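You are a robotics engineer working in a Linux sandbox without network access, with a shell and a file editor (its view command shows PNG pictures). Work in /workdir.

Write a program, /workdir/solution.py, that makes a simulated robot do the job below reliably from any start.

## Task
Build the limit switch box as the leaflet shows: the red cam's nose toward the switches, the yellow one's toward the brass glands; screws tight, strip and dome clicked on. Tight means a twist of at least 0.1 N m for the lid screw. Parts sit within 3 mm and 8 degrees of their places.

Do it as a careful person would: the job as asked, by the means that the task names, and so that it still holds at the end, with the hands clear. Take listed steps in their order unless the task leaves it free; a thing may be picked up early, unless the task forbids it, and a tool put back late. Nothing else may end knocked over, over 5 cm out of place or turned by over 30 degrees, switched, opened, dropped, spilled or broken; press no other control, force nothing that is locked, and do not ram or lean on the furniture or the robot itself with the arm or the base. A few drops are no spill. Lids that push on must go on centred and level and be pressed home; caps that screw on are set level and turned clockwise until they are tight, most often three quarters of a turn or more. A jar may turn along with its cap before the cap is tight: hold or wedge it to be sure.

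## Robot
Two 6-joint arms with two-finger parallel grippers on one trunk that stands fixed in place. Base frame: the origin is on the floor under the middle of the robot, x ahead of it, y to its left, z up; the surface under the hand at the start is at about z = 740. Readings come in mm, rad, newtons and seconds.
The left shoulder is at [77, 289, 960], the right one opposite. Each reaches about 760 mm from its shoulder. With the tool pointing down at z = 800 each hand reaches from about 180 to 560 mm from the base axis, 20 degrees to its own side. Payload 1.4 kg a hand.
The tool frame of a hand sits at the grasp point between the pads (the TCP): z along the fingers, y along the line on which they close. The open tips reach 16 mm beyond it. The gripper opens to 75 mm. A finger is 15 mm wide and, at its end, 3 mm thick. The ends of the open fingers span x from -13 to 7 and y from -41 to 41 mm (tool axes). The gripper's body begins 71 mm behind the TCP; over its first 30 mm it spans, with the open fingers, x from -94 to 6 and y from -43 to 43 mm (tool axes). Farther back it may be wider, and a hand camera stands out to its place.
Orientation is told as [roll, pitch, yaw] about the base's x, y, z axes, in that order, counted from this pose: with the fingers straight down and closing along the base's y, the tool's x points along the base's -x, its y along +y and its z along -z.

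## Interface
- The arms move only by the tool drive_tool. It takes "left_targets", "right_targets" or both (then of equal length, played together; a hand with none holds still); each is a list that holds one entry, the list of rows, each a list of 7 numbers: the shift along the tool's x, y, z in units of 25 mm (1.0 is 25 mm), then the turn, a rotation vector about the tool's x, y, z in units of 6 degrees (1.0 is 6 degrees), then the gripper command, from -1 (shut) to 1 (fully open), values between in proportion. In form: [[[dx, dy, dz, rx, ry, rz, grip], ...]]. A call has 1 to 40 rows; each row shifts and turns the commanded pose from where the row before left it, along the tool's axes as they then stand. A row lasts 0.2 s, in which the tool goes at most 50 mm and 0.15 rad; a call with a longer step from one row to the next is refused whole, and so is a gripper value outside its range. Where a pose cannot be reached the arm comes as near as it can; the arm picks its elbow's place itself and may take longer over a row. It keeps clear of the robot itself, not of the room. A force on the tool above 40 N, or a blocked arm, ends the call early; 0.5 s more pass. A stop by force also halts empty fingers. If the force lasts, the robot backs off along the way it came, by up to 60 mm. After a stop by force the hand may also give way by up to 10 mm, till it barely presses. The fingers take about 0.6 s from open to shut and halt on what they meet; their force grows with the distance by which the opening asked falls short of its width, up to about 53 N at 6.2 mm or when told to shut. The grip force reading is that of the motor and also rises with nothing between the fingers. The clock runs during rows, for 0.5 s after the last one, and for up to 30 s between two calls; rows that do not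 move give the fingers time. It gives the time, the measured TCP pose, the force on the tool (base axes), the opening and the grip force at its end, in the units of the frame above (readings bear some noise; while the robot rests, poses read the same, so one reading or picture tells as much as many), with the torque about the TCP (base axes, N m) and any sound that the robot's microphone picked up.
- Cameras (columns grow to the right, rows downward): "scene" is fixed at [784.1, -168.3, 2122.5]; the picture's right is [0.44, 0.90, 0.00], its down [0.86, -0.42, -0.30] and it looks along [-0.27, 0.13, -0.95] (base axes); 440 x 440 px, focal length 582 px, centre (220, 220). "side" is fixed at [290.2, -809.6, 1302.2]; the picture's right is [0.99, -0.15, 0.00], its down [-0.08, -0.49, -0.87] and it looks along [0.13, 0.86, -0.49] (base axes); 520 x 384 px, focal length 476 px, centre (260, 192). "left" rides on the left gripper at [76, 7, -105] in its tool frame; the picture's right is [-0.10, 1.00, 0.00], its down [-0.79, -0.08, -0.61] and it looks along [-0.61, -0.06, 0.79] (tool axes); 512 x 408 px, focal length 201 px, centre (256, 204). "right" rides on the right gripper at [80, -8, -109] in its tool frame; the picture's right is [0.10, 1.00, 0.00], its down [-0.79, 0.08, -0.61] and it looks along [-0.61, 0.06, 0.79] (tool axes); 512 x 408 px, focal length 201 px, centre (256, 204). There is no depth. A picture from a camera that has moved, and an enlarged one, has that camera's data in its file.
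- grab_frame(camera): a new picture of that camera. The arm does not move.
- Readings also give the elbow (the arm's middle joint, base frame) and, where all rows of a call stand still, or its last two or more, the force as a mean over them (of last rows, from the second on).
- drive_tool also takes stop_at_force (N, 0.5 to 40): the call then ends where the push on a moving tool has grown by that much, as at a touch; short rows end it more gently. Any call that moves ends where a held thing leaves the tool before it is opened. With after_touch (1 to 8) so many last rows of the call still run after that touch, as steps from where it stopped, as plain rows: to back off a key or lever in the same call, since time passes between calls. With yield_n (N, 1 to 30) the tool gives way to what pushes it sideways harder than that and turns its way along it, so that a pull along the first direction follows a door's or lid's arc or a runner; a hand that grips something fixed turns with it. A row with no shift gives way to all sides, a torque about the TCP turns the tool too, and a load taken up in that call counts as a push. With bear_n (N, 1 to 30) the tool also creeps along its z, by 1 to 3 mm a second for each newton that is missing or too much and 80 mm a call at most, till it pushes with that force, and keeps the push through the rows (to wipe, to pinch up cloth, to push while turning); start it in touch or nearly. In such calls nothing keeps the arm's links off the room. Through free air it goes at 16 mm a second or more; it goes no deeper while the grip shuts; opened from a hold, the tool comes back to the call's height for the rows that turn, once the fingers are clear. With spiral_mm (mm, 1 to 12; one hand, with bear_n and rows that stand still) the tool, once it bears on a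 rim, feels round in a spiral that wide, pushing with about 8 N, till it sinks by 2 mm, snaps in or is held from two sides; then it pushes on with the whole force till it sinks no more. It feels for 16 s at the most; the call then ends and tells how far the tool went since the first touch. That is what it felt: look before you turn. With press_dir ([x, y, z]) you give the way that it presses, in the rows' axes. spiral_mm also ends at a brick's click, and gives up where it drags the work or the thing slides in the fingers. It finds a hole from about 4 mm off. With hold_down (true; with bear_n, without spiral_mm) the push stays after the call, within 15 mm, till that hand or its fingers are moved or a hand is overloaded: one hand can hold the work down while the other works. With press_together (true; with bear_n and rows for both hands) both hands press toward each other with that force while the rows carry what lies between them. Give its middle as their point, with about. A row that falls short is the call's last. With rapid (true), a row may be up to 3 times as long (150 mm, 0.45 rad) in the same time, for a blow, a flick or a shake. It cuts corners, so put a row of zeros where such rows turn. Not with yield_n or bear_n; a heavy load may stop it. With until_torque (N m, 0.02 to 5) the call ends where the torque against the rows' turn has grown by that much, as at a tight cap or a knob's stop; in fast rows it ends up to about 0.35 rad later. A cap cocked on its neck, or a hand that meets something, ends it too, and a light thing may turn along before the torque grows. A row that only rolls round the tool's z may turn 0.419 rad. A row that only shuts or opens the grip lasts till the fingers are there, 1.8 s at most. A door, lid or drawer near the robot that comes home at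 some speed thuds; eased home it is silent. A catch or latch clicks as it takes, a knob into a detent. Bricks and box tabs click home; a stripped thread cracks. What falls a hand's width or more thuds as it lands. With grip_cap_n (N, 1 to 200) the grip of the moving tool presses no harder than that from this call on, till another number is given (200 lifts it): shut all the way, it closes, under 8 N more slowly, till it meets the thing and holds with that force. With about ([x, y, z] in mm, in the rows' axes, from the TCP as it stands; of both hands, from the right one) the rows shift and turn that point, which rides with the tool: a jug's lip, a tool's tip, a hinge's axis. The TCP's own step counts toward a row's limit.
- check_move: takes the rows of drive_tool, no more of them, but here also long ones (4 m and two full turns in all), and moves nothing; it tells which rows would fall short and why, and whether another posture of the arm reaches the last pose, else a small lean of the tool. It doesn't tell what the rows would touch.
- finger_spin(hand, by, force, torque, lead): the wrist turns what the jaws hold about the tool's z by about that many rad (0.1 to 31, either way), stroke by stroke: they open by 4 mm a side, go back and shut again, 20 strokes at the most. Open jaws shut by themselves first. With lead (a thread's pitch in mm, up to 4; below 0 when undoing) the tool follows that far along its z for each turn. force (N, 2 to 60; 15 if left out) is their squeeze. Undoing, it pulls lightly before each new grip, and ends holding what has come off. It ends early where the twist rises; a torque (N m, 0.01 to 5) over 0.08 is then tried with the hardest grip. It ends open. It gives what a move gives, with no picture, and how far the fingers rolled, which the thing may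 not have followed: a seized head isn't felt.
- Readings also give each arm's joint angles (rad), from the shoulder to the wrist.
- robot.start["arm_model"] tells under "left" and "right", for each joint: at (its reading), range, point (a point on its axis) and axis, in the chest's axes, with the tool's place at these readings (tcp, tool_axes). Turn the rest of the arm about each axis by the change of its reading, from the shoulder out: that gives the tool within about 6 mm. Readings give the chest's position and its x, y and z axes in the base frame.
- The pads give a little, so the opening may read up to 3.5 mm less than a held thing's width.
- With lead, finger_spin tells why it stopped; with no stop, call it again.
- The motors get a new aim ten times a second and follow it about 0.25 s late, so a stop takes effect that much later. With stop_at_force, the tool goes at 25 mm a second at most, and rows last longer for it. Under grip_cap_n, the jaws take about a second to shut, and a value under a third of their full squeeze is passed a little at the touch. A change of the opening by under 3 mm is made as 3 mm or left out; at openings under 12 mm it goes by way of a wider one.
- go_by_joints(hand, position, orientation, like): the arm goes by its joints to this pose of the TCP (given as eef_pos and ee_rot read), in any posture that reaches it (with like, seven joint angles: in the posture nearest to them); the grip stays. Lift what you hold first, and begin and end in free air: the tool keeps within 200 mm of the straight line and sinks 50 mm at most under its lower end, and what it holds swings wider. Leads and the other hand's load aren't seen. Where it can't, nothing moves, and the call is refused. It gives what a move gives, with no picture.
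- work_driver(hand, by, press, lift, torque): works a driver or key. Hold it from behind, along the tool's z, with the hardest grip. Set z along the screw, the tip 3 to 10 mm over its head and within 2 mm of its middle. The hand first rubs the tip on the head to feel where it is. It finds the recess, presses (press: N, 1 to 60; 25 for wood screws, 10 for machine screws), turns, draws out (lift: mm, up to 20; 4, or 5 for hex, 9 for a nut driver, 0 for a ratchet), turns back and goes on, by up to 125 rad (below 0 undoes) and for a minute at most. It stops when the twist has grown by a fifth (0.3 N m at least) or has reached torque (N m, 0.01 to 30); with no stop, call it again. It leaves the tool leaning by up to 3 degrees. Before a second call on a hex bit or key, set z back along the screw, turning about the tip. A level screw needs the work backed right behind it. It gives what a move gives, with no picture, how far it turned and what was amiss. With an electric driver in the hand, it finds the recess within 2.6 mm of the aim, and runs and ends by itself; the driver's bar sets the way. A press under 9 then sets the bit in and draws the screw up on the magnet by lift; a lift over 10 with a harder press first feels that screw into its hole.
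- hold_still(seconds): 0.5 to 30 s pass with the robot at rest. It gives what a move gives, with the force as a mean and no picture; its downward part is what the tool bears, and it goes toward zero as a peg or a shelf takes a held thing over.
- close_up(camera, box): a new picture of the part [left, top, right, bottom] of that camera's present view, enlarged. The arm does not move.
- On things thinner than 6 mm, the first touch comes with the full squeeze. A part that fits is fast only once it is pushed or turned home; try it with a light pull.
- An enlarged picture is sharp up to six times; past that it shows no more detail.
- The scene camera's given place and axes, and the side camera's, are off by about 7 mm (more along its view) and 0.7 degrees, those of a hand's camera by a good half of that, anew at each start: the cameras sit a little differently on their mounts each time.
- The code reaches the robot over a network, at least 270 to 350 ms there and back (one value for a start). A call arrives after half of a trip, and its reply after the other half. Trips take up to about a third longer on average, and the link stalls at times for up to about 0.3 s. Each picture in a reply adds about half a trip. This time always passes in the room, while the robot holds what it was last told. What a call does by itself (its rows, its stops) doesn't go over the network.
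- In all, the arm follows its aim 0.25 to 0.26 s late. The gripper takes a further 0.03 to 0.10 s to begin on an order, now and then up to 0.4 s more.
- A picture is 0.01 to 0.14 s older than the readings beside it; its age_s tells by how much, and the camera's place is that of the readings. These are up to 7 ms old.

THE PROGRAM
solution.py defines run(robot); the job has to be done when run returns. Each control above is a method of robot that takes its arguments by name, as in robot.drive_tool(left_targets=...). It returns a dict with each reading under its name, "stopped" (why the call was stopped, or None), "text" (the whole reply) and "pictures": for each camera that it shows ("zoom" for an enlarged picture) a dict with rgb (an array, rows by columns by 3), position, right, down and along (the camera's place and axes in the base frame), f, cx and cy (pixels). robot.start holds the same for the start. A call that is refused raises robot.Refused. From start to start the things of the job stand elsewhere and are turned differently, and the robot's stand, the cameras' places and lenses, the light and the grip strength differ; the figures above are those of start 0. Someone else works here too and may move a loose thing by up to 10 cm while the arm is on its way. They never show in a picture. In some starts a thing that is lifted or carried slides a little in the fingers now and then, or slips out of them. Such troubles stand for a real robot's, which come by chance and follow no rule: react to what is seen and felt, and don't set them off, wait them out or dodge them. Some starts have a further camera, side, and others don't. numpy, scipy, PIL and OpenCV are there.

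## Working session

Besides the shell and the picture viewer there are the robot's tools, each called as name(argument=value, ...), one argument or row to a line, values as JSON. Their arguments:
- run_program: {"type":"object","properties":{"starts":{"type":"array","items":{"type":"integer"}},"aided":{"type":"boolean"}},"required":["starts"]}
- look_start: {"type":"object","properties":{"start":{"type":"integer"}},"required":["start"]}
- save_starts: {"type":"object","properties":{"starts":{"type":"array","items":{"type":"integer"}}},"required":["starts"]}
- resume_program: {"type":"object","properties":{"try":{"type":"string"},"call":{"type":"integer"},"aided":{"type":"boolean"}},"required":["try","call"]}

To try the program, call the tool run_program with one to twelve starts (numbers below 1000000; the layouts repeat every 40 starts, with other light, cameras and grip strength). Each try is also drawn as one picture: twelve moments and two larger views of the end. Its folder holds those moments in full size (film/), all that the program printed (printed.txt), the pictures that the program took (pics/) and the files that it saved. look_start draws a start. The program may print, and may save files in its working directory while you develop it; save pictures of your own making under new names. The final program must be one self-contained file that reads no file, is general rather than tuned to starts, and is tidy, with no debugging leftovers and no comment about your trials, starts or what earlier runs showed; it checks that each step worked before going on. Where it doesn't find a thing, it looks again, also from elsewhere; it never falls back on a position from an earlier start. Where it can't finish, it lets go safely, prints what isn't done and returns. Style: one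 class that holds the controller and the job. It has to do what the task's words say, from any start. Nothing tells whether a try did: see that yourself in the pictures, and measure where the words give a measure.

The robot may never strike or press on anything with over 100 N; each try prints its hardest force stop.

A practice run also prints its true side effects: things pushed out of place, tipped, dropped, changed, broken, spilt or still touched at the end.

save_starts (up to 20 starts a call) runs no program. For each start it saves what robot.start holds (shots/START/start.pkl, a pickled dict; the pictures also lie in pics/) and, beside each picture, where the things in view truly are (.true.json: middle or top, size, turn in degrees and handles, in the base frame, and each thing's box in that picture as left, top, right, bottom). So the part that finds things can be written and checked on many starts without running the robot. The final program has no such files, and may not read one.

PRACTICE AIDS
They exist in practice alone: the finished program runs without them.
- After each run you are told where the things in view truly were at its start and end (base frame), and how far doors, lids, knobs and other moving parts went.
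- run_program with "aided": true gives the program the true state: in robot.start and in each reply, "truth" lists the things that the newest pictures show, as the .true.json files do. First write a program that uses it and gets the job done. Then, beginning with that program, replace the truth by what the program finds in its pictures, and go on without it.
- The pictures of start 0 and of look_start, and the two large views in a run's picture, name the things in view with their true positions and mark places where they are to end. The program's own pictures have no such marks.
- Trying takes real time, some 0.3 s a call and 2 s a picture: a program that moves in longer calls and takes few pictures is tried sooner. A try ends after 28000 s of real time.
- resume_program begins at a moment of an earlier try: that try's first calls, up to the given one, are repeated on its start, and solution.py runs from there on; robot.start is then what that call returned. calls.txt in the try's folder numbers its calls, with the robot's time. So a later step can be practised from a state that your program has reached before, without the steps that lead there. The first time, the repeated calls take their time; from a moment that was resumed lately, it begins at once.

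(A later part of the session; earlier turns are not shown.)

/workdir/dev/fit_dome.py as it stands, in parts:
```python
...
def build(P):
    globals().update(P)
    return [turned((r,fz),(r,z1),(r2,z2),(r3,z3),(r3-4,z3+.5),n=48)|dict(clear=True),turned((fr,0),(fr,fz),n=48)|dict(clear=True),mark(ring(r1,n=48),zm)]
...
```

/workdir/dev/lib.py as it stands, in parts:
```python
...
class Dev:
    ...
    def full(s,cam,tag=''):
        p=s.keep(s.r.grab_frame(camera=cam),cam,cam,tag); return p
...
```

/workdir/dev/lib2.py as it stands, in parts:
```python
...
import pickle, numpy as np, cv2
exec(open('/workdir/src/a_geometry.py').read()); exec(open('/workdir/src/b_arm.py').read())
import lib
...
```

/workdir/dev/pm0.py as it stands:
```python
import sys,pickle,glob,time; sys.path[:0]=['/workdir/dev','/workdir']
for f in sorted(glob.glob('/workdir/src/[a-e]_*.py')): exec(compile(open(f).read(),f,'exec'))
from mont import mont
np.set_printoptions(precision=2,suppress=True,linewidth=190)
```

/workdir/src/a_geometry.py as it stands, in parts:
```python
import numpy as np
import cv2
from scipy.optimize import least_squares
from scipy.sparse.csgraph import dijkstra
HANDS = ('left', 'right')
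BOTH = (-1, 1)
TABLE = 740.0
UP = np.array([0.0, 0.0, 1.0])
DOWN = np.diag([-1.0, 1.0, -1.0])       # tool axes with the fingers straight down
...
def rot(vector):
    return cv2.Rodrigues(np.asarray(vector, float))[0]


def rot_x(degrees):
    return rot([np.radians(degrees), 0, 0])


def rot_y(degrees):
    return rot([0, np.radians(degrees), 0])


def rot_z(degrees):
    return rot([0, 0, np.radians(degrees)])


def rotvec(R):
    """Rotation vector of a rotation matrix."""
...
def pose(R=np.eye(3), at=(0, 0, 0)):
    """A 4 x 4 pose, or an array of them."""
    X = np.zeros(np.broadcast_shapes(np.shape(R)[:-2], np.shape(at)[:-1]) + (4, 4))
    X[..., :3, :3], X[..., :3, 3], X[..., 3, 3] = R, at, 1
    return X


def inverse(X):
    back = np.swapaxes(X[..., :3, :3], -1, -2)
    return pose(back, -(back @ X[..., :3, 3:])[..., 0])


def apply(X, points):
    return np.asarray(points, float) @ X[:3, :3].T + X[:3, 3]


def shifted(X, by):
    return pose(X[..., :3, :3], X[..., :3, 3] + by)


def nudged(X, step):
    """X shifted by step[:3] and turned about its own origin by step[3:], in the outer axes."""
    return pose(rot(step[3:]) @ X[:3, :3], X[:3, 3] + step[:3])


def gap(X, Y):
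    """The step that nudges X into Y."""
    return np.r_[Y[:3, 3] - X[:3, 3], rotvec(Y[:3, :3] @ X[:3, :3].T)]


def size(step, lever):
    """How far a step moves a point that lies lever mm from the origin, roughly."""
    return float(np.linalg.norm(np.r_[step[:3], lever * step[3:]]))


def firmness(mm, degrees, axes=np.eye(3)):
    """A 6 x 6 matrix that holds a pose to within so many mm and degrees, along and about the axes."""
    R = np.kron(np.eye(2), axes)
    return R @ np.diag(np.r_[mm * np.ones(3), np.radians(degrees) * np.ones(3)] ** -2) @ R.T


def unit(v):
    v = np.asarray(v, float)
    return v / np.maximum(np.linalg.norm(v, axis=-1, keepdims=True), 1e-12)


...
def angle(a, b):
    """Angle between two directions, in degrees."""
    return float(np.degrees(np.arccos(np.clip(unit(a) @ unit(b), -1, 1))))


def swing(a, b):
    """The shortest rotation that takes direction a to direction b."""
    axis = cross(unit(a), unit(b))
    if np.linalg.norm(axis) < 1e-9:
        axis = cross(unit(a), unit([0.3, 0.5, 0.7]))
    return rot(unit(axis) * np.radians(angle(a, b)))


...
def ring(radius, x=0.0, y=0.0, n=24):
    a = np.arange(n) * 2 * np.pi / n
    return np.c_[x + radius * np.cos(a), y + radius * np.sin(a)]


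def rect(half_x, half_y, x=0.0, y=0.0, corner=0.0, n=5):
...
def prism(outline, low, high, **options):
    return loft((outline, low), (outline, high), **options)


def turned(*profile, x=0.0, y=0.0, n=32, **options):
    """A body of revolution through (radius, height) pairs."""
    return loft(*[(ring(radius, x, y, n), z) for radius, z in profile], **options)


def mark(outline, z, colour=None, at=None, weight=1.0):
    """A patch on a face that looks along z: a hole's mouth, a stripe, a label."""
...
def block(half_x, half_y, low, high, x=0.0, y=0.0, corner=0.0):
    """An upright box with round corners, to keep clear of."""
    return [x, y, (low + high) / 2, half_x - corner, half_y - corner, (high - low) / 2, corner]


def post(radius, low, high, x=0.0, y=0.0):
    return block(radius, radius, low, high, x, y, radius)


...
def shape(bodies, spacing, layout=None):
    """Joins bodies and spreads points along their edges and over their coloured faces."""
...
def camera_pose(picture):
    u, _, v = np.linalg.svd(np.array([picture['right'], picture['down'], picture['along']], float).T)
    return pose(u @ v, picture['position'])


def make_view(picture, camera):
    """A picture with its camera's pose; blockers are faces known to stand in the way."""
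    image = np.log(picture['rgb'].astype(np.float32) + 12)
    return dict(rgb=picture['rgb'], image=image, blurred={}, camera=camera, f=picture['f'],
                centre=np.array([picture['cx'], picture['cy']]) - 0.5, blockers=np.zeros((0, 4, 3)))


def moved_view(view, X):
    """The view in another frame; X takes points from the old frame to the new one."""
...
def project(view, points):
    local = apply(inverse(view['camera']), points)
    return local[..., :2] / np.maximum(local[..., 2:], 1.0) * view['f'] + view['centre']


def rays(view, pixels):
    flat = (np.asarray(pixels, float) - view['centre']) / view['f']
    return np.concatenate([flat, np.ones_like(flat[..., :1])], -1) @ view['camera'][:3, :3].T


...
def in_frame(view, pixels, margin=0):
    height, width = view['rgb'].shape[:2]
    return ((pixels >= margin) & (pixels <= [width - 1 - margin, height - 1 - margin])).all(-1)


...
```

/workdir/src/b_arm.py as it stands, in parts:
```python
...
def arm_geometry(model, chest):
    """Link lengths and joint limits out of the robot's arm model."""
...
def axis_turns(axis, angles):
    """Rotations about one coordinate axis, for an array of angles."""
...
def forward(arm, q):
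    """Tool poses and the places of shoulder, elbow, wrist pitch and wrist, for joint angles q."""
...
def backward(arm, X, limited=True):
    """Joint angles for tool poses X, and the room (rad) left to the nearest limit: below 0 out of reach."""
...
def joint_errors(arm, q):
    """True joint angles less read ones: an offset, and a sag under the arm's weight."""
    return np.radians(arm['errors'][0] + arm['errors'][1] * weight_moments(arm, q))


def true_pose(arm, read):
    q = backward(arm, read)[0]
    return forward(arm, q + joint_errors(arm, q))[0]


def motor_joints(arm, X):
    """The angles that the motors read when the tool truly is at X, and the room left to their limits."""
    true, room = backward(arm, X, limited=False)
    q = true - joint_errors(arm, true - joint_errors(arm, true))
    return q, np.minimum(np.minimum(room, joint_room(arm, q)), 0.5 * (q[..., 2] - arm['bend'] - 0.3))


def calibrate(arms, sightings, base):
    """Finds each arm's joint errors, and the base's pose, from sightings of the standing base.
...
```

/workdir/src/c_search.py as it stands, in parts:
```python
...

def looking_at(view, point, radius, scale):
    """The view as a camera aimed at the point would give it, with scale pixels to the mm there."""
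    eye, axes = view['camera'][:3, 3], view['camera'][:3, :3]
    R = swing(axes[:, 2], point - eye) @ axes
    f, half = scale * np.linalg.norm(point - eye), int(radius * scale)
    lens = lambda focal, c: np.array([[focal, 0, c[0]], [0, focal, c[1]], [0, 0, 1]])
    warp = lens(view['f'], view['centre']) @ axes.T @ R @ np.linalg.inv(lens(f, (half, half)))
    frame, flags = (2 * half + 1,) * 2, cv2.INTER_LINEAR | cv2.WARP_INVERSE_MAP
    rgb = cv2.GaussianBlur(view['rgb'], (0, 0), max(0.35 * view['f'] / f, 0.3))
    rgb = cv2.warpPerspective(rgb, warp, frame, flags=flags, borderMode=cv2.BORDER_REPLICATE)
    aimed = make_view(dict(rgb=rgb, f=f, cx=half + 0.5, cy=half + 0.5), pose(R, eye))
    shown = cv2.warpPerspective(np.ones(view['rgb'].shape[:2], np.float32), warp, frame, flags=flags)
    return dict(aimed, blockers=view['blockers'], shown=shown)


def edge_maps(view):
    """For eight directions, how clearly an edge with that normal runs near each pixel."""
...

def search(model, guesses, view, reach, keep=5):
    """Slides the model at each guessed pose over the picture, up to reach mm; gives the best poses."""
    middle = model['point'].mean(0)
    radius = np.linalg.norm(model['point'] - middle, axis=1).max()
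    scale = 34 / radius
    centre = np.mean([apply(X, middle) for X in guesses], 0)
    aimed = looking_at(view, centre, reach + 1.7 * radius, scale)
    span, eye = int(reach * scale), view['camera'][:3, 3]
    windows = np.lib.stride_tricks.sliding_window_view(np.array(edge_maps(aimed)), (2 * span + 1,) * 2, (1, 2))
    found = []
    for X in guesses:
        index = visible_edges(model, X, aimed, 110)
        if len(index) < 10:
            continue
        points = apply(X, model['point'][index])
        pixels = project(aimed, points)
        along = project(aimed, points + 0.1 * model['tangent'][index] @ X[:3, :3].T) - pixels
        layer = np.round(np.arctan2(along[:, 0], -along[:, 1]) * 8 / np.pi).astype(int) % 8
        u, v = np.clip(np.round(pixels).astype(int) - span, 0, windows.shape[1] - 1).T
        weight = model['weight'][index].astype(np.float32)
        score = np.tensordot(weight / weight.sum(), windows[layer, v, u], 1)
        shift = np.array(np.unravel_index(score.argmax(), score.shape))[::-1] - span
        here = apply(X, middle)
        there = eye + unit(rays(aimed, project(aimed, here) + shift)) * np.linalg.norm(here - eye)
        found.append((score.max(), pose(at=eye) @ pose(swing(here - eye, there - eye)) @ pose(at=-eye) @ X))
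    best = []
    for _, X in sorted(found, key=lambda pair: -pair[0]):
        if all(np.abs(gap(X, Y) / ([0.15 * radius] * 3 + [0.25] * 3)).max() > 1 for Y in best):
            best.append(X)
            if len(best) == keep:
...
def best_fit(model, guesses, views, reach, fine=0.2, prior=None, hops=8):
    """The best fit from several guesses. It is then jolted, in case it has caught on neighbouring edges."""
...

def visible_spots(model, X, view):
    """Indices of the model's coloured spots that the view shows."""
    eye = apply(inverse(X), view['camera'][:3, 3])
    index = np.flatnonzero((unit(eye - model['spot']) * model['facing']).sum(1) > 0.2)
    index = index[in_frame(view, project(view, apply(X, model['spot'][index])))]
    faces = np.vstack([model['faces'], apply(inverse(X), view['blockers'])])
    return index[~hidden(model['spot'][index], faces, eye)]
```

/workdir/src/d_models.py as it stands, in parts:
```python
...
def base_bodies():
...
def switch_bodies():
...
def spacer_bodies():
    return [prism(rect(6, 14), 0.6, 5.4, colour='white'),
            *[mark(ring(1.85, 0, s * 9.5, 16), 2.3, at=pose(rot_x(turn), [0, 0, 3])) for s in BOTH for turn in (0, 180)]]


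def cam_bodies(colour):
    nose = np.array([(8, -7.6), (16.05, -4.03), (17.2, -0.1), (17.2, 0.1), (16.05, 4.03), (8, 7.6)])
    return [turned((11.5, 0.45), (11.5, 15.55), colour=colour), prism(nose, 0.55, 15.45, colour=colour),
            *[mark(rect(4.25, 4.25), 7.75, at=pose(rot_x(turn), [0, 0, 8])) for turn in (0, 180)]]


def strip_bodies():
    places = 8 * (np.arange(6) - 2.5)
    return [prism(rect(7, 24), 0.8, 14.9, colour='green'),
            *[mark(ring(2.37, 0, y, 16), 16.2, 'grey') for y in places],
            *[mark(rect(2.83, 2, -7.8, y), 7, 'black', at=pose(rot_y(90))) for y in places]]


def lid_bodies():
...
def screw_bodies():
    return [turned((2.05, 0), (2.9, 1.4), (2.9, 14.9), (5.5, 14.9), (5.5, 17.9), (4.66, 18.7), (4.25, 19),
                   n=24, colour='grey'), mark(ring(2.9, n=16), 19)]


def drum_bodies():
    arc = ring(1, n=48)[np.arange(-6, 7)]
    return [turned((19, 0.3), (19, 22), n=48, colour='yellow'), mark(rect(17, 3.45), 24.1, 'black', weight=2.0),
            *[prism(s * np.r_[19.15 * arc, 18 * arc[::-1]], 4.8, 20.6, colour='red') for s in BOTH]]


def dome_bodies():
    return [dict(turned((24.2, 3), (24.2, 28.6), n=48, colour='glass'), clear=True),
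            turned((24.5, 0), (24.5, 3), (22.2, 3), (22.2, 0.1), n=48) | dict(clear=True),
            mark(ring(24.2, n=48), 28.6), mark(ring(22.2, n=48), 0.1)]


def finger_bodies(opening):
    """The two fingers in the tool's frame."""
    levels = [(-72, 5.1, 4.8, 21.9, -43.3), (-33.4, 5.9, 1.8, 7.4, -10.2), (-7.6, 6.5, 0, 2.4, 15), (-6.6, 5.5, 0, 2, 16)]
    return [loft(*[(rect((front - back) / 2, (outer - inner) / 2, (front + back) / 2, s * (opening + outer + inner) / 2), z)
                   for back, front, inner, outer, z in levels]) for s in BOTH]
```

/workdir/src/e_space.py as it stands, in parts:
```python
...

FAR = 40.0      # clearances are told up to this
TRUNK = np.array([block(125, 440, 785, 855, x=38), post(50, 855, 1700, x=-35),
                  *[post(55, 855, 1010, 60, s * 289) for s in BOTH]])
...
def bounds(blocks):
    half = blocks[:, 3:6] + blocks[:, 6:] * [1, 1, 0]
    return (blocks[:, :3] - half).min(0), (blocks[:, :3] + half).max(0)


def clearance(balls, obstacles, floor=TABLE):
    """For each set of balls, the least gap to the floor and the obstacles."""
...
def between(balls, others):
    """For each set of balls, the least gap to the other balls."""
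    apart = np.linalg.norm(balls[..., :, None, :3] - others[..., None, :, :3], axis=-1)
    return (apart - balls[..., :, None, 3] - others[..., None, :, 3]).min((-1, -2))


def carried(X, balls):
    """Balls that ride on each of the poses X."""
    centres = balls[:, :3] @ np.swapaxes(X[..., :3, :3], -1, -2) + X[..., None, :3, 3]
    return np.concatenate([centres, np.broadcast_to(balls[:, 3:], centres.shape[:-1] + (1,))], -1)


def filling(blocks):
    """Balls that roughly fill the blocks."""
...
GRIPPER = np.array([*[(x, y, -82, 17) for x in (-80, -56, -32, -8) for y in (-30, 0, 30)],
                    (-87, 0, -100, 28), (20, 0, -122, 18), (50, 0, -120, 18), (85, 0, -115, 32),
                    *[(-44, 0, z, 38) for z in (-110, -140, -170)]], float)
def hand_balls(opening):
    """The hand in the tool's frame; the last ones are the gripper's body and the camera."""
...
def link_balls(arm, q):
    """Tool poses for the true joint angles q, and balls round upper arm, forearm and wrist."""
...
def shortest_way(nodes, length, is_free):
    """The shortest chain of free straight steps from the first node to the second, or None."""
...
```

```bash
cd /workdir && cat > src/f_robot.py <<'E'


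class Assembler:
    """Builds the limit switch box with both arms, guided by the cameras on the hands."""

    def __init__(self, robot):
        self.robot, self.now = robot, robot.start
        chest, pictures = np.array(robot.start['chest position']), robot.start['pictures']
        self.arms = {hand: arm_geometry(robot.start['arm_model'][hand], chest) for hand in HANDS}
        self.lens = {name: make_view(picture, camera_pose(picture)) for name, picture in pictures.items()}
        self.stated_mount = {hand: inverse(self.read(hand)) @ self.lens[hand]['camera'] for hand in HANDS}
        self.mount = dict(self.stated_mount)    # each camera's pose in the frame of its fingers
        self.opening = dict.fromkeys(HANDS, WIDE)
        self.things = {}                        # by name: kind, pose X, and whether it is part of the box yet
        self.load = None                        # hand, name and pose in the hand of the part being carried
        self.unseen = UNSEEN[0]                 # room that may hold things not yet found
        self.parked = set()
        self.dice = np.random.default_rng(0)

    # ------------------------------------------------------------ moving

    def read(self, hand):
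        """The tool's pose as the motors read it."""
        roll, pitch, yaw = np.degrees(self.now[f'{hand}_ee_rot'])
        return pose(rot_z(yaw) @ rot_y(pitch) @ rot_x(roll) @ DOWN, self.now[f'{hand}_eef_pos'])

    def joints(self, hand):
        return backward(self.arms[hand], self.read(hand))[0]

    def tool(self, hand):
        """Where the tool truly is."""
        return true_pose(self.arms[hand], self.read(hand))

    def width(self, hand):
        return self.now[f'{hand}_grip_width']

    def drive(self, hand, q, openings=None, **options):
        """Drives through rows of motor angles. Returns why the move was stopped, if it was."""
        path = np.concatenate([[self.read(hand)], forward(self.arms[hand], q)[0]])
        openings = [self.opening[hand]] * len(q) if openings is None else openings
        rows = [[*(step[:3, 3] / 25), *(np.degrees(rotvec(step)) / 6), opening / 37.5 - 1]
                for step, opening in zip(inverse(path[:-1]) @ path[1:], openings)]
        self.opening[hand] = openings[-1]
        self.parked.discard(hand)
        for first in range(0, len(rows), 40):
            self.now = self.robot.drive_tool(**{f'{hand}_targets': [rows[first:first + 40]]}, **options)
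            if self.now['stopped']:
                break
        if self.load:
            self.things[self.load['name']]['X'] = self.tool(self.load['hand']) @ self.load['G']
        return self.now['stopped']

    def glide(self, hand, goal, pace=10.0, **options):
        """Moves the tool in a straight line, by pace mm a row."""
        here = self.tool(hand)
        step = gap(here, goal)
        count = int(size(step, 200) / pace) + 1
        path = np.array([nudged(here, step * (k + 1) / count) for k in range(count)])
        return self.drive(hand, motor_joints(self.arms[hand], path)[0], **options)

    def set_grip(self, hand, opening, **options):
        self.drive(hand, np.tile(self.joints(hand), (2, 1)), [min(opening, WIDE)] * 2, **options)

    def obstacles(self, but=()):
        but = [*but, self.load and self.load['name']]
        return [(np.eye(4), np.vstack([TRUNK, *self.unseen]))] + [
            (thing['X'], KINDS[thing['kind']]['blocks']) for name, thing in self.things.items() if name not in but]

    def arm_balls(self, hand, q, own):
        X, links = link_balls(self.arms[hand], q + joint_errors(self.arms[hand], q))
        return np.concatenate([carried(X, own), links], -2)

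    def room(self, hand, q, own=None, but=(), alone=True):
        """The arm's clearance at rows of motor angles. own is the hand's balls, if not as it is now."""
        if own is None:
            own = hand_balls(self.width(hand))
            if self.load and self.load['hand'] == hand:
                blocks = KINDS[self.things[self.load['name']]['kind']]['blocks']
                own = np.vstack([carried(self.load['G'], filling(blocks)), own])
        balls = self.arm_balls(hand, q, own)
        large = balls[:, len(own) - len(GRIPPER):]
        room = np.minimum(clearance(balls, self.obstacles(but)), between(large[:, :16], large[:, -10:-3]) + 15)
        if not alone:
            other = HANDS[hand == 'left']
            room = np.minimum(room, between(large, self.arm_balls(other, self.joints(other), hand_balls(WIDE)[-30:])))
        return room

    def route(self, hand, goal):
        """Motor angles that lead clear of everything to the goal, close together; or None."""
        arm, ends = self.arms[hand], np.array([self.joints(hand), goal])
        places, rooms = forward(arm, ends)[0][:, :3, 3], self.room(hand, ends, alone=False)

        def length(step):
            return np.linalg.norm(step * [500, 500, 400, 250, 200, 130], axis=-1)

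        def line(a, b, pitch):
            return np.linspace(a, b, int(length(b - a) / pitch) + 2)

        def spare(q):
            away = np.linalg.norm(forward(arm, q)[0][:, None, :3, 3] - places, axis=-1)
            return self.room(hand, q, alone=False) - np.minimum((rooms - 2 + 0.2 * away).min(1), MARGIN)

        raised = np.array([motor_joints(arm, shifted(true_pose(arm, forward(arm, end)[0]), lift * UP))[0]
                           for lift in (30, 70, 120, 180) for end in ends])
        back = np.vstack([ends + lean * np.array([0, -1, 0.2, 0.8, 0, 0]) for lean in (0.15, 0.35, 0.6)])
        for strays in (0, 40, 150):
            lifted = np.vstack([raised, back])
            share = self.dice.uniform(0, 1, (strays, 1))
            a, b = lifted[self.dice.integers(len(lifted), size=(2, strays))]
            nodes = np.vstack([lifted, a + share * (b - a) + self.dice.normal(0, 0.2, (strays, 6))])
            nodes = np.clip(nodes, arm['limits'][:, 0] + 0.06, arm['limits'][:, 1] - 0.06)
            nodes = nodes[(nodes[:, 2] > arm['bend'] + 0.35) & (spare(nodes) > 0)]
            way = shortest_way(np.vstack([ends, nodes]), length, lambda a, b: spare(line(a, b, 14)).min() > 0)
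            if way is not None:
                return np.vstack([line(a, b, 7)[:-1] for a, b in zip(way, way[1:])] + [goal])
        return None

    def travel(self, hand, goal):
        """Goes to these motor angles, the slower the nearer to things. Tells whether there was a way."""
        self.park(HANDS[hand == 'left'])
        return self.follow(hand, self.route(hand, goal))

    def follow(self, hand, way):
        if way is None:
            return False
        X = forward(self.arms[hand], way)[0]
        steps = np.array([gap(a, b) for a, b in zip(X, X[1:])])
        pace = np.clip(self.room(hand, way[1:]), 10, 36)
        rows = np.cumsum(np.r_[0, np.maximum(np.linalg.norm(steps[:, :3], axis=1),
                                             np.linalg.norm(steps[:, 3:], axis=1) * 280) / pace + 1e-6])
        marks = np.linspace(0, rows[-1], int(rows[-1]) + 2)[1:]
        stopped = self.drive(hand, np.array([np.interp(marks, rows, angles) for angles in way.T]).T)
        if stopped:
            raise RuntimeError(f'the {hand} arm was stopped on its way: {stopped}')
        return True

    def park(self, hand):
        """Takes an idle arm out to its own side."""
        if hand not in self.parked:
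            goal = PARKED * [1 if hand == 'left' else -1, 1, 1, 1, 1, 1]
            if not self.follow(hand, self.route(hand, goal)):
                raise RuntimeError(f'no way to park the {hand} arm')
            self.parked.add(hand)
E
cat >> src/e_space.py <<'E'
E
python3 - <<'E'
p='/workdir/src/e_space.py'; s=open(p).read()
s=s.replace('''FAR = 40.0      # clearances are told up to this
''','''WIDE = 75.0     # the gripper's full opening
FAR = 40.0      # clearances are told up to this
MARGIN = 20.0   # the clearance kept on longer moves
PARKED = np.array([1.1, 0.1, 1.45, 1.4, 0, 0])
UNSEEN = [[block(400, 900, 700, 1020, x=830), block(400, 900, 700, 880, x=500)],
          [block(400, 900, 700, 810, x=500)], []]
''')
open(p,'w').write(s)

p='/workdir/src/c_search.py'; s=open(p).read()
s=s.replace('''def search(model, guesses, view, reach, keep=5):
    """Slides the model at each guessed pose over the picture, up to reach mm; gives the best poses."""''','''def likeness(view, colour):
    """How well each pixel has this colour, from 0 to 1."""
    if 'hues' not in view:
        red, green, blue = cv2.split(cv2.GaussianBlur(view['image'], (0, 0), 0.8))
        view['hues'] = red - green - view['tint'][0], blue - green - view['tint'][1], green - view['tint'][2]
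    off = 0
    for hue, (low, high), soft in zip(view['hues'], COLOURS[colour], (0.03, 0.03, 0.08)):
        off = off + (np.maximum(np.maximum(low - hue, hue - high), 0) / (soft + 0.15 * min(abs(low), abs(high)))) ** 2
    return np.exp(-0.5 * off)


def search(model, guesses, view, reach, keep=5):
    """Slides the model at each guessed pose over the picture, up to reach mm; gives the best poses."""''')
s=s.replace('''    windows = np.lib.stride_tricks.sliding_window_view(np.array(edge_maps(aimed)), (2 * span + 1,) * 2, (1, 2))
''','''    colours, paint = np.unique(model['colour'], return_inverse=True)
    maps = np.array(edge_maps(aimed) + [likeness(aimed, colour) * aimed['shown'] for colour in colours], np.float32)
    windows = np.lib.stride_tricks.sliding_window_view(maps, (2 * span + 1,) * 2, (1, 2))
''')
s=s.replace('''        u, v = np.clip(np.round(pixels).astype(int) - span, 0, windows.shape[1] - 1).T
        weight = model['weight'][index].astype(np.float32)
        score = np.tensordot(weight / weight.sum(), windows[layer, v, u], 1)
''','''        spots = visible_spots(model, X, aimed, 40)
        pixels = np.vstack([pixels, project(aimed, apply(X, model['spot'][spots]))])
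        u, v = np.clip(np.round(pixels).astype(int) - span, 0, windows.shape[1] - 1).T
        weight = np.r_[model['weight'][index] / model['weight'][index].sum(), np.full(len(spots), 0.4) / max(len(spots), 1)]
        score = np.tensordot(weight.astype(np.float32), windows[np.r_[layer, 8 + paint[spots]], v, u], 1)
''')
s=s.replace('''def visible_spots(model, X, view):''','''def visible_spots(model, X, view, limit=200):''')
s=s.replace('''    index = index[in_frame(view, project(view, apply(X, model['spot'][index])))]
''','''    index = index[in_frame(view, project(view, apply(X, model['spot'][index])))]
    index = index[::len(index) // (2 * limit) + 1]
''')
s=s.replace("return dict(aimed, blockers=view['blockers'], shown=shown)","return dict(aimed, blockers=view['blockers'], tint=view['tint'], shown=shown)")
s=s.replace('''
def looking_at(''','''# A colour is a range each of log(red / green), log(blue / green), and log brightness over the picture's median.

COLOURS = dict(table=((-0.07, 0.01), (-0.21, -0.11), (-0.3, 0.3)), plate=((-0.3, -0.13), (0.15, 0.33), (-1, 1)),
               blue=((-0.6, -0.15), (0.38, 1), (-2, 2)), red=((0.5, 3), (-0.3, 0.3), (-3, 3)),
               yellow=((-0.02, 0.35), (-3, -0.7), (-1, 2)), brass=((0.06, 0.3), (-0.8, -0.33), (-1, 1)),
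               green=((-2, -0.35), (-0.9, -0.1), (-2, 2)), orange=((0.4, 1.2), (-2, -0.4), (-1, 1)),
               white=((-0.06, 0.06), (-0.07, 0.06), (0.2, 3)), grey=((-0.06, 0.04), (-0.06, 0.07), (-1, 1)),
               black=((-0.08, 0.06), (-0.05, 0.13), (-3, -0.35)), glass=((-0.2, -0.06), (-0.03, 0.15), (-0.3, 0.5)))


def looking_at(''',1)
s+='''

def colour_match(model, X, view):
    """The share of the model's visible spots that have their colour in the view."""
    index = visible_spots(model, X, view)
    u, v = np.round(project(view, apply(X, model['spot'][index]))).astype(int).T
    colours = model['colour'][index]
    return sum(likeness(view, colour)[v, u][colours == colour].sum() for colour in set(colours)) / max(len(index), 1)
'''
open(p,'w').write(s)
p='/workdir/src/a_geometry.py'; s=open(p).read()
s=s.replace("""blockers=np.zeros((0, 4, 3)))


def moved_view""","""blockers=np.zeros((0, 4, 3)),
                tint=np.array([0, 0, np.median(image[::4, ::4, 1])], np.float32))


def moved_view""")
open(p,'w').write(s)

p='/workdir/src/d_models.py'; s=open(p).read()
s=s.replace('''    return [dict(turned((24.2, 3), (24.2, 28.6), n=48, colour='glass'), clear=True),
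            turned((24.5, 0), (24.5, 3), (22.2, 3), (22.2, 0.1), n=48) | dict(clear=True),
            mark(ring(24.2, n=48), 28.6), mark(ring(22.2, n=48), 0.1)]''','''    return [turned((24.5, 0), (24.5, 2.5), n=48) | dict(clear=True),
            turned((24.45, 2.5), (24.4, 27.1), n=48, colour='glass') | dict(clear=True)]''')
s+='''

def kind(bodies, spacing, blocks, **more):
    return dict(bodies=bodies, spacing=spacing, blocks=np.array(blocks, float), **more)


KINDS = {
    'base': kind(base_bodies(), 1.5, [
        block(70, 44, 0, 36, corner=5), block(87.5, 11, 30, 47, x=0)[:3] + [0] * 4,
        *[block(3.5, 40, 36, 52.6, x=s * 58.5) for s in BOTH], *[block(58, 3.5, 36, 52.6, y=s * 40.5) for s in BOTH],
        *[block(13, 11, 36, 47, x=s * 74.5, corner=5) for s in BOTH], *[post(1.5, 36, 70, -35, s * 9.5) for s in BOTH],
        block(4, 4, 36, 113), block(10.4, 28.3, 36, 43.3, x=35), block(32, 4, 31, 46, y=-46)]),
    'switch': kind(switch_bodies(), 0.5, [block(8, 14, 0, 10, x=2), block(14, 12, 2.5, 7.5, x=3.3)]),
    'spacer': kind(spacer_bodies(), 0.5, [block(6, 14, 0, 6)]),
    **{f'{colour} cam': kind(cam_bodies(colour), 0.6, [post(11.5, 0, 16), block(9, 6, 0, 16, x=8.2, corner=4)])
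       for colour in ('red', 'yellow')},
    'strip': kind(strip_bodies(), 0.6, [block(7, 24, 0, 16)]),
    'lid': kind(lid_bodies(), 1.5, [block(62.2, 44.2, 0, 43, corner=12.6), block(87.6, 11, 0, 5.2, corner=5),
                                    post(27.5, 43, 53), post(21.8, 53, 57)]),
    'screw': kind(screw_bodies(), 0.35, [post(2.9, 0, 15), post(5.5, 15, 19)]),
    'drum': kind(drum_bodies(), 0.8, [post(19, 0, 24)]),
    'dome': kind(dome_bodies(), 0.8, [post(24.5, 0, 30)]),
    'driver': kind([prism(rect(21, 21, corner=5), 125, 226, colour='orange')], 2, [post(75, 0, 90), post(45, 0, 235)]),
    'leaflet': kind([prism(rect(210, 96), 0, 5)], 5, [block(215, 100, 0, 90), block(215, 70, 0, 180, y=30), block(215, 45, 0, 270, y=55)]),
}


@functools.cache
def model_of(name):
    return shape(KINDS[name]['bodies'], KINDS[name]['spacing'])


@functools.cache
def fingers_at(opening):
    return shape(finger_bodies(opening), 0.7)
'''
s=s.replace(", block(87.5, 11, 30, 47, x=0)[:3] + [0] * 4,",",")
open(p,'w').write(s)
p='/workdir/src/a_geometry.py'; s=open(p).read()
s=s.replace("import numpy as np\nimport cv2\n","import functools\n\nimport cv2\nimport numpy as np\n")
open(p,'w').write(s)
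E
cat > src/g_sight.py <<'E'

    # ------------------------------------------------------------ looking

    def look(self, hand, point, radius):
        """An enlarged picture of what lies within radius of the point."""
        lens = dict(self.lens[hand], camera=self.tool(hand) @ self.mount[hand])
        across = swing(UP, point - lens['camera'][:3, 3])
        pixels = project(lens, point + np.c_[ring(radius, n=8), np.zeros(8)] @ across.T)
        frame = np.array(lens['rgb'].shape[1::-1])
        half = frame / 2 * np.clip((np.ptp(pixels, axis=0) / frame).max(), 1 / 6, 1)
        middle = np.clip((pixels.min(0) + pixels.max(0)) / 2, half, frame - half)
        box = [int(round(edge)) for edge in np.r_[middle - half, middle + half]]
        picture = self.robot.close_up(camera=hand, box=box)['pictures']['zoom']
        read = camera_pose(picture) @ inverse(self.stated_mount[hand])
        tool = true_pose(self.arms[hand], read)
        blockers = np.vstack([fingers_at(round(self.width(hand)))['faces'], prism(rect(50, 45, -44), -100, -68)['faces']])
        return dict(make_view(picture, tool @ self.mount[hand]), blockers=apply(tool, blockers),
                    hand=hand, read=read, tool=tool)

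    def vantage(self, hands, point, span, wish, but=()):
        """Takes a hand's camera to where it sees the point from span mm away, and tells which hand.

        wish gives a cost to rows of viewing directions and motor angles.
        """
        options = []
        for hand in hands:
            arm, count = self.arms[hand], 700
            outward = np.arctan2(*(point - arm['root'])[1::-1])
            pitch, lean, roll, aside, ahead, far = self.dice.uniform(-1, 1, (6, count))
            R = (axis_turns(2, outward) @ axis_turns(1, pitch - 0.2) @ axis_turns(0, 0.7 * lean)
                 @ axis_turns(2, 1.9 * roll) @ DOWN)
            along = (R @ unit(np.c_[-0.2 + 0.06 * ahead, 0.25 * aside, np.ones(count)])[..., None])[..., 0]
            eyes = point - along * span * (1 + 0.15 * far[:, None])
            q, slack = motor_joints(arm, pose(R, eyes - R @ self.mount[hand][:3, 3]))
            cost = wish(along, q) + 0.1 * np.linalg.norm(q - self.joints(hand), axis=1) + 0.4 * (hand in self.parked)
            best = [k for k in np.argsort(cost) if slack[k] > 0.06][:160]
            if best:
                sight = np.linspace(eyes[best], point - 15 * along[best], 16, axis=1)
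                sight = np.concatenate([sight, np.broadcast_to(np.linspace(10, 4, 16)[:, None], (len(best), 16, 1))], -1)
                free = (self.room(hand, q[best]) > MARGIN) & (clearance(sight, self.obstacles(but)[1:], 0) > 0)
                options += [(cost[k], hand, q[k]) for k in np.array(best)[free]]
        for _, hand, q in sorted(options, key=lambda option: option[0])[:5]:
            if self.travel(hand, q):
                return hand
        return None

    def facing(self, view, name):
        """The view with the known things in it as blockers, but for the named one."""
        eye, faces = view['camera'][:3, 3], [view['blockers']]
        middle, corner = rays(view, [np.array(view['rgb'].shape[1::-1]) / 2, (0, 0)])
        for other, thing in self.things.items():
            low, high = bounds(KINDS[thing['kind']]['blocks'])
            toward = apply(thing['X'], (low + high) / 2) - eye
            extent = np.degrees(np.linalg.norm(high - low) / 2 / np.linalg.norm(toward))
            if other != name and angle(toward, middle) < angle(corner, middle) + extent:
                faces.append(apply(thing['X'], model_of(thing['kind'])['faces']))
        return dict(view, blockers=np.vstack(faces))

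    # ------------------------------------------------------------ getting to know the arms

    def measure_fingers(self, hand):
        """Finds how the camera sits on the hand, from pictures of the open fingers before the table."""
        views, side = [], 1 if hand == 'left' else -1
        for turn in (0.5, -0.1, -0.6):
            self.travel(hand, np.array([side * turn, 0.15, 1.45, 1.45, 0, -side * turn]))
            view = self.look(hand, apply(self.tool(hand), [-10, 0, 0]), 55)
            views.append(dict(moved_view(view, inverse(view['tool'])), blockers=np.zeros((0, 4, 3))))
        guesses = [pose(at=6 * way) for way in np.vstack([np.eye(3), -np.eye(3)])]
        X, score, _ = best_fit(fingers_at(round(self.width(hand))), guesses, views, 8, prior=(np.eye(4), firmness(7, 0.33)))
        self.mount[hand] = inverse(X) @ self.mount[hand]
        return score

    def sight_base(self, hand, span, stations):
        """Looks at the base from a posture unlike the earlier ones, and fits the arms' errors anew."""
        def wish(along, q):
            novelty = np.min([np.linalg.norm((q - earlier) * [2, 2, 2, 1, 1, 0.6], axis=1) for earlier in stations], 0)
            return 4 * np.maximum(along[:, 2] + 0.7, 0) - np.minimum(novelty, 2)

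        base, model = self.things['base'], model_of('base')
        middle = apply(base['X'], 50 * UP)
        if not self.vantage([hand], middle, span, wish, ['base']):
            return False
        reach = 110 if len(stations) < 3 else 45
        stations.append(self.joints(hand))
        view = self.facing(self.look(hand, middle, 90 + reach), 'base')
        guesses = search(model, [base['X'] @ pose(rot_z(turn)) for turn in (-10, 0, 10)], view, reach, 3)
        if not guesses:
            return False
        X = best_fit(model, guesses, [view], 10, 0.8, hops=3)[0]
        view = self.facing(self.look(hand, apply(X, 50 * UP), 95), 'base')
        half_turn = pose(rot_z(180))
        fits = [best_fit(model, [X @ turn], [view], 4, 0.35, hops=4) for turn in (np.eye(4), half_turn)]
        X, score = max((fits[0][0], fits[0][1]), (fits[1][0] @ half_turn, fits[1][1]), key=lambda fit: fit[1])
        self.note('sight', hand, fits[0][1], fits[1][1], gap(base['X'], X))
        if score < 0.4:
            return False
        base['lead'] += fits[0][1] - fits[1][1]
        self.sightings.append((hand, view['read'], inverse(view['tool']) @ X))
        base['X'], misses = calibrate(self.arms, self.sightings, base['X'])
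        self.note('misses', np.abs(misses).mean(0), np.abs(misses).max(0))
        return True
E
cat > dev/tail.py <<'E'


# ================================================================ DEV
import pickle, time, os, traceback
np.set_printoptions(precision=2, suppress=True, linewidth=200)
NAMES = {'switch box base': 'base', 'micro switch': 'switch', 'switch spacer': 'spacer', 'terminal strip': 'strip', 'switch box lid': 'lid',
         'lid screw': 'screw', 'beacon drum': 'drum', 'clear dome': 'dome', 'electric cross screwdriver': 'driver', 'red cam': 'red cam',
         'yellow cam': 'yellow cam', 'leaflet': 'leaflet'}
LOG = open('log.txt', 'a')


class Spy:
    def __init__(s, robot):
        s.r, s.start, s.n, s.Refused, s.truth, s.t = robot, robot.start, 0, robot.Refused, {}, 0
        s.keep(robot.start)

    def keep(s, reply):
        if reply.get('truth'):
            s.truth = reply['truth']

    def __getattr__(s, name):
        def call(**k):
            r = getattr(s.r, name)(**k)
            s.n += 1
            s.keep(r)
            s.t = r.get('time', s.t)
            if name != 'close_up':
                opts = {a: b for a, b in k.items() if not a.endswith('_targets')}
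                odd = [l for l in r['text'].split('\n') if not l.startswith(('time', 'left_', 'right_', 'chest', 'truth'))]
                if r.get('stopped') or opts or any(odd):
                    print(f'   [{s.n}]', name, opts, r.get('stopped'), ' | '.join(odd)[:300], file=LOG, flush=True)
            return r
        return call


def note(self, *a):
    print(f'[{self.robot.n} {self.robot.t:.0f}s cpu{time.process_time():.0f}]', *[round(float(x), 2) if isinstance(x, (float, np.floating)) else x for x in a], file=LOG, flush=True)


Assembler.note = note
_look = Assembler.look


def look(self, hand, point, radius):
    view = _look(self, hand, point, radius)
    view['n'] = self.robot.n
    os.makedirs('views', exist_ok=True)
    keep = {k: v for k, v in view.items() if k not in ('image', 'blurred', 'rgb')}
    keep.update(jpg=cv2.imencode('.png', view['rgb'], [cv2.IMWRITE_PNG_COMPRESSION, 1])[1], things=self.things, load=self.load, point=point, radius=radius,
                tag=getattr(self, 'tag', ''), truth=self.robot.truth)
    pickle.dump(keep, open(f'views/{self.robot.n:04d}.pkl', 'wb'))
    return view


Assembler.look = look


def save_state(self, label):
    state = {k: v for k, v in self.__dict__.items() if k not in ('robot', 'now')}
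    pickle.dump((state, self.robot.n), open(f'state_{label}.pkl', 'wb'))
    self.note('STATE', label)


def truth_things(robot):
    out = {}
    for t in robot.start['truth']:
        if t['name'] in NAMES:
            out.setdefault(NAMES[t['name']], []).append(t)
    return out
E
cat > dev/exp1.py <<'E'


def run(robot):
    robot = Spy(robot); a = Assembler(robot); th = truth_things(robot)
    try:
        a.park('left'); a.park('right')
        for h in HANDS:
            a.tag = 'finger'; s = a.measure_fingers(h); a.note('fingers', h, s, gap(a.stated_mount[h], a.mount[h]) * [1, 1, 1, 57, 57, 57])
        a.tag = 'first'
        for h, y in (('right', -150), ('right', 150)):
            P = np.array([450, y, 790.])
            if a.vantage([h], P, 400, lambda al, q: 3 * al[:, 2]): a.look(h, P, 230)
        t = th['base'][0]
        a.things['base'] = dict(kind='base', X=pose(rot_z(t['yaw']), [*t['centre'][:2], TABLE]), lead=0)
        a.sightings = []; st = {h: [PARKED] for h in HANDS}; a.tag = 'base'
        for h in ('right', 'left'):
            for k in range(4): a.sight_base(h, 380, st[h])
        a.tag = 'tall'
        for h, y in (('left', 330), ('left', 80), ('right', -200)):
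            P = np.array([660, y, 860.])
            if a.vantage([h], P, 430, lambda al, q: 3 * np.abs(al[:, 2] + .6)): a.look(h, P, 260)
        for k in ('driver', 'leaflet'):
            t = th[k][0]; a.things[k] = dict(kind=k, X=pose(rot_z(t['yaw']), [*t['centre'][:2], TABLE]))
        a.unseen = UNSEEN[1]; a.tag = 'base'
        for h in ('right', 'left'):
            for k in range(3): a.sight_base(h, 260, st[h])
        a.note('lead', a.things['base']['lead'], 'truth gap', gap(pose(rot_z(th['base'][0]['yaw']), [*th['base'][0]['centre'][:2], TABLE]), a.things['base']['X']))
        save_state(a, 'cal'); a.tag = 'cell'
        for j, y in enumerate(np.arange(540, -541, -180)):
            for x in (255, 435, 615)[::1 - 2 * (j % 2)]:
                P = np.array([x, y, 748.])
                h = a.vantage(['left' if y >= 0 else 'right'], P, 370, lambda al, q: 3 * al[:, 2], list(a.things))
                if h: a.look(h, P, 125)
                else: a.note('no vantage', P)
        save_state(a, 'end')
    except Exception:
        a.note(traceback.format_exc()); print('FAILED')
E
cat > build.sh <<'E'
#!/bin/bash
# build.sh [experiment]: dev build, or the final file with no argument
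cd /workdir
if [ -z "$1" ]; then cat src/[a-y]_*.py | grep -v 'self\.note(' > solution.py; else cat src/[a-y]_*.py dev/tail.py dev/$1.py > solution.py; fi
python3 -c "import ast;ast.parse(open('/workdir/solution.py').read())"
E
chmod +x build.sh && ./build.sh exp1 && cat > dev/fake.py <<'E'
# offline stand-in for the robot: moves only
from pm0 import *
for f in sorted(glob.glob('/workdir/src/[f-y]_*.py'))[:1]: pass
exec(compile(''.join(open(f).read() for f in sorted(glob.glob('/workdir/src/[f-y]_*.py'))),'cls','exec'))
from scipy.spatial.transform import Rotation as Rot
class Fake:
    Refused=ValueError
    def __init__(s,k):
        s.start=pickle.load(open(f'/workdir/shots/{k}/start.pkl','rb')); s.now=dict(s.start); s.rows=0; s.calls=0
    def drive_tool(s,**k):
        s.now=dict(s.now); s.calls+=1
        for h in HANDS:
            if h+'_targets' in k:
                X=pose(Rot.from_euler('xyz',s.now[h+'_ee_rot']).as_matrix()@DOWN,s.now[h+'_eef_pos'])
                for r in k[h+'_targets'][0]:
                    assert np.linalg.norm(r[:3])<=2 and np.linalg.norm(r[3:6])*6<=8.59 or (np.linalg.norm(r[:5])<1e-6 and abs(r[5])<4),r
                    X=X@pose(rot(np.radians(r[3:6])*6),np.array(r[:3])*25); s.rows+=1
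                s.now[h+'_eef_pos']=X[:3,3]; s.now[h+'_ee_rot']=Rot.from_matrix(X[:3,:3]@DOWN).as_euler('xyz'); s.now[h+'_grip_width']=(r[6]+1)*37.5
        return s.now
Assembler.note=lambda s,*a: None
E
cat > /tmp/t.py <<'E'
import sys; sys.path.insert(0,'/workdir/dev')
from fake import *
for k in range(0,40,5):
    r=Fake(k); a=Assembler(r); t0=time.time()
    a.park('left'); a.park('right')
    if k==0: print(a.tool('left')[:3,3])
    for hand in HANDS:
        side=1 if hand=='left' else -1
        for turn in (0.5,-.1,-.6):
            ok=a.travel(hand,np.array([side*turn,.15,1.45,1.45,0,-side*turn]))
            if k==0: print(ok,a.tool(hand)[:3,3],a.room(hand,a.joints(hand)[None]))
    print([a.vantage([h],np.array([x,y,790.]),380,lambda al,q:3*al[:,2]) for h in HANDS for x,y in((290,0),(600,-160),(600,230))],r.rows,r.calls,time.time()-t0)
E
export OMP_NUM_THREADS=1 OPENBLAS_NUM_THREADS=1; python3 /tmp/t.py
```

```text
[ 192.15  559.69 1040.31]
True [ 303.06  456.72 1027.95] [35.14]
True [ 341.49  267.22 1027.54] [35.14]
True [ 285.95  115.17 1028.13] [35.14]
True [ 303.05 -456.92 1027.95] [35.11]
True [ 341.49 -267.42 1027.55] [35.11]
True [ 285.95 -115.37 1028.13] [35.11]
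['left', 'left', 'left', 'right', 'right', 'right'] 283 17 0.8824238777160645
['left', 'left', 'left', 'right', 'right', 'right'] 263 17 1.4207212924957275
['left', 'left', 'left', 'right', 'right', 'right'] 253 17 1.222116470336914
['left', 'left', 'left', 'right', 'right', 'right'] 267 17 1.300739049911499
['left', 'left', 'left', 'right', 'right', 'right'] 246 17 1.1324090957641602
['left', 'left', 'left', 'right', 'right', 'right'] 273 17 0.6822788715362549
['left', 'left', 'left', 'right', 'right', 'right'] 265 17 1.233013391494751
['left', 'left', 'left', 'right', 'right', 'right'] 256 17 0.7007031440734863
```

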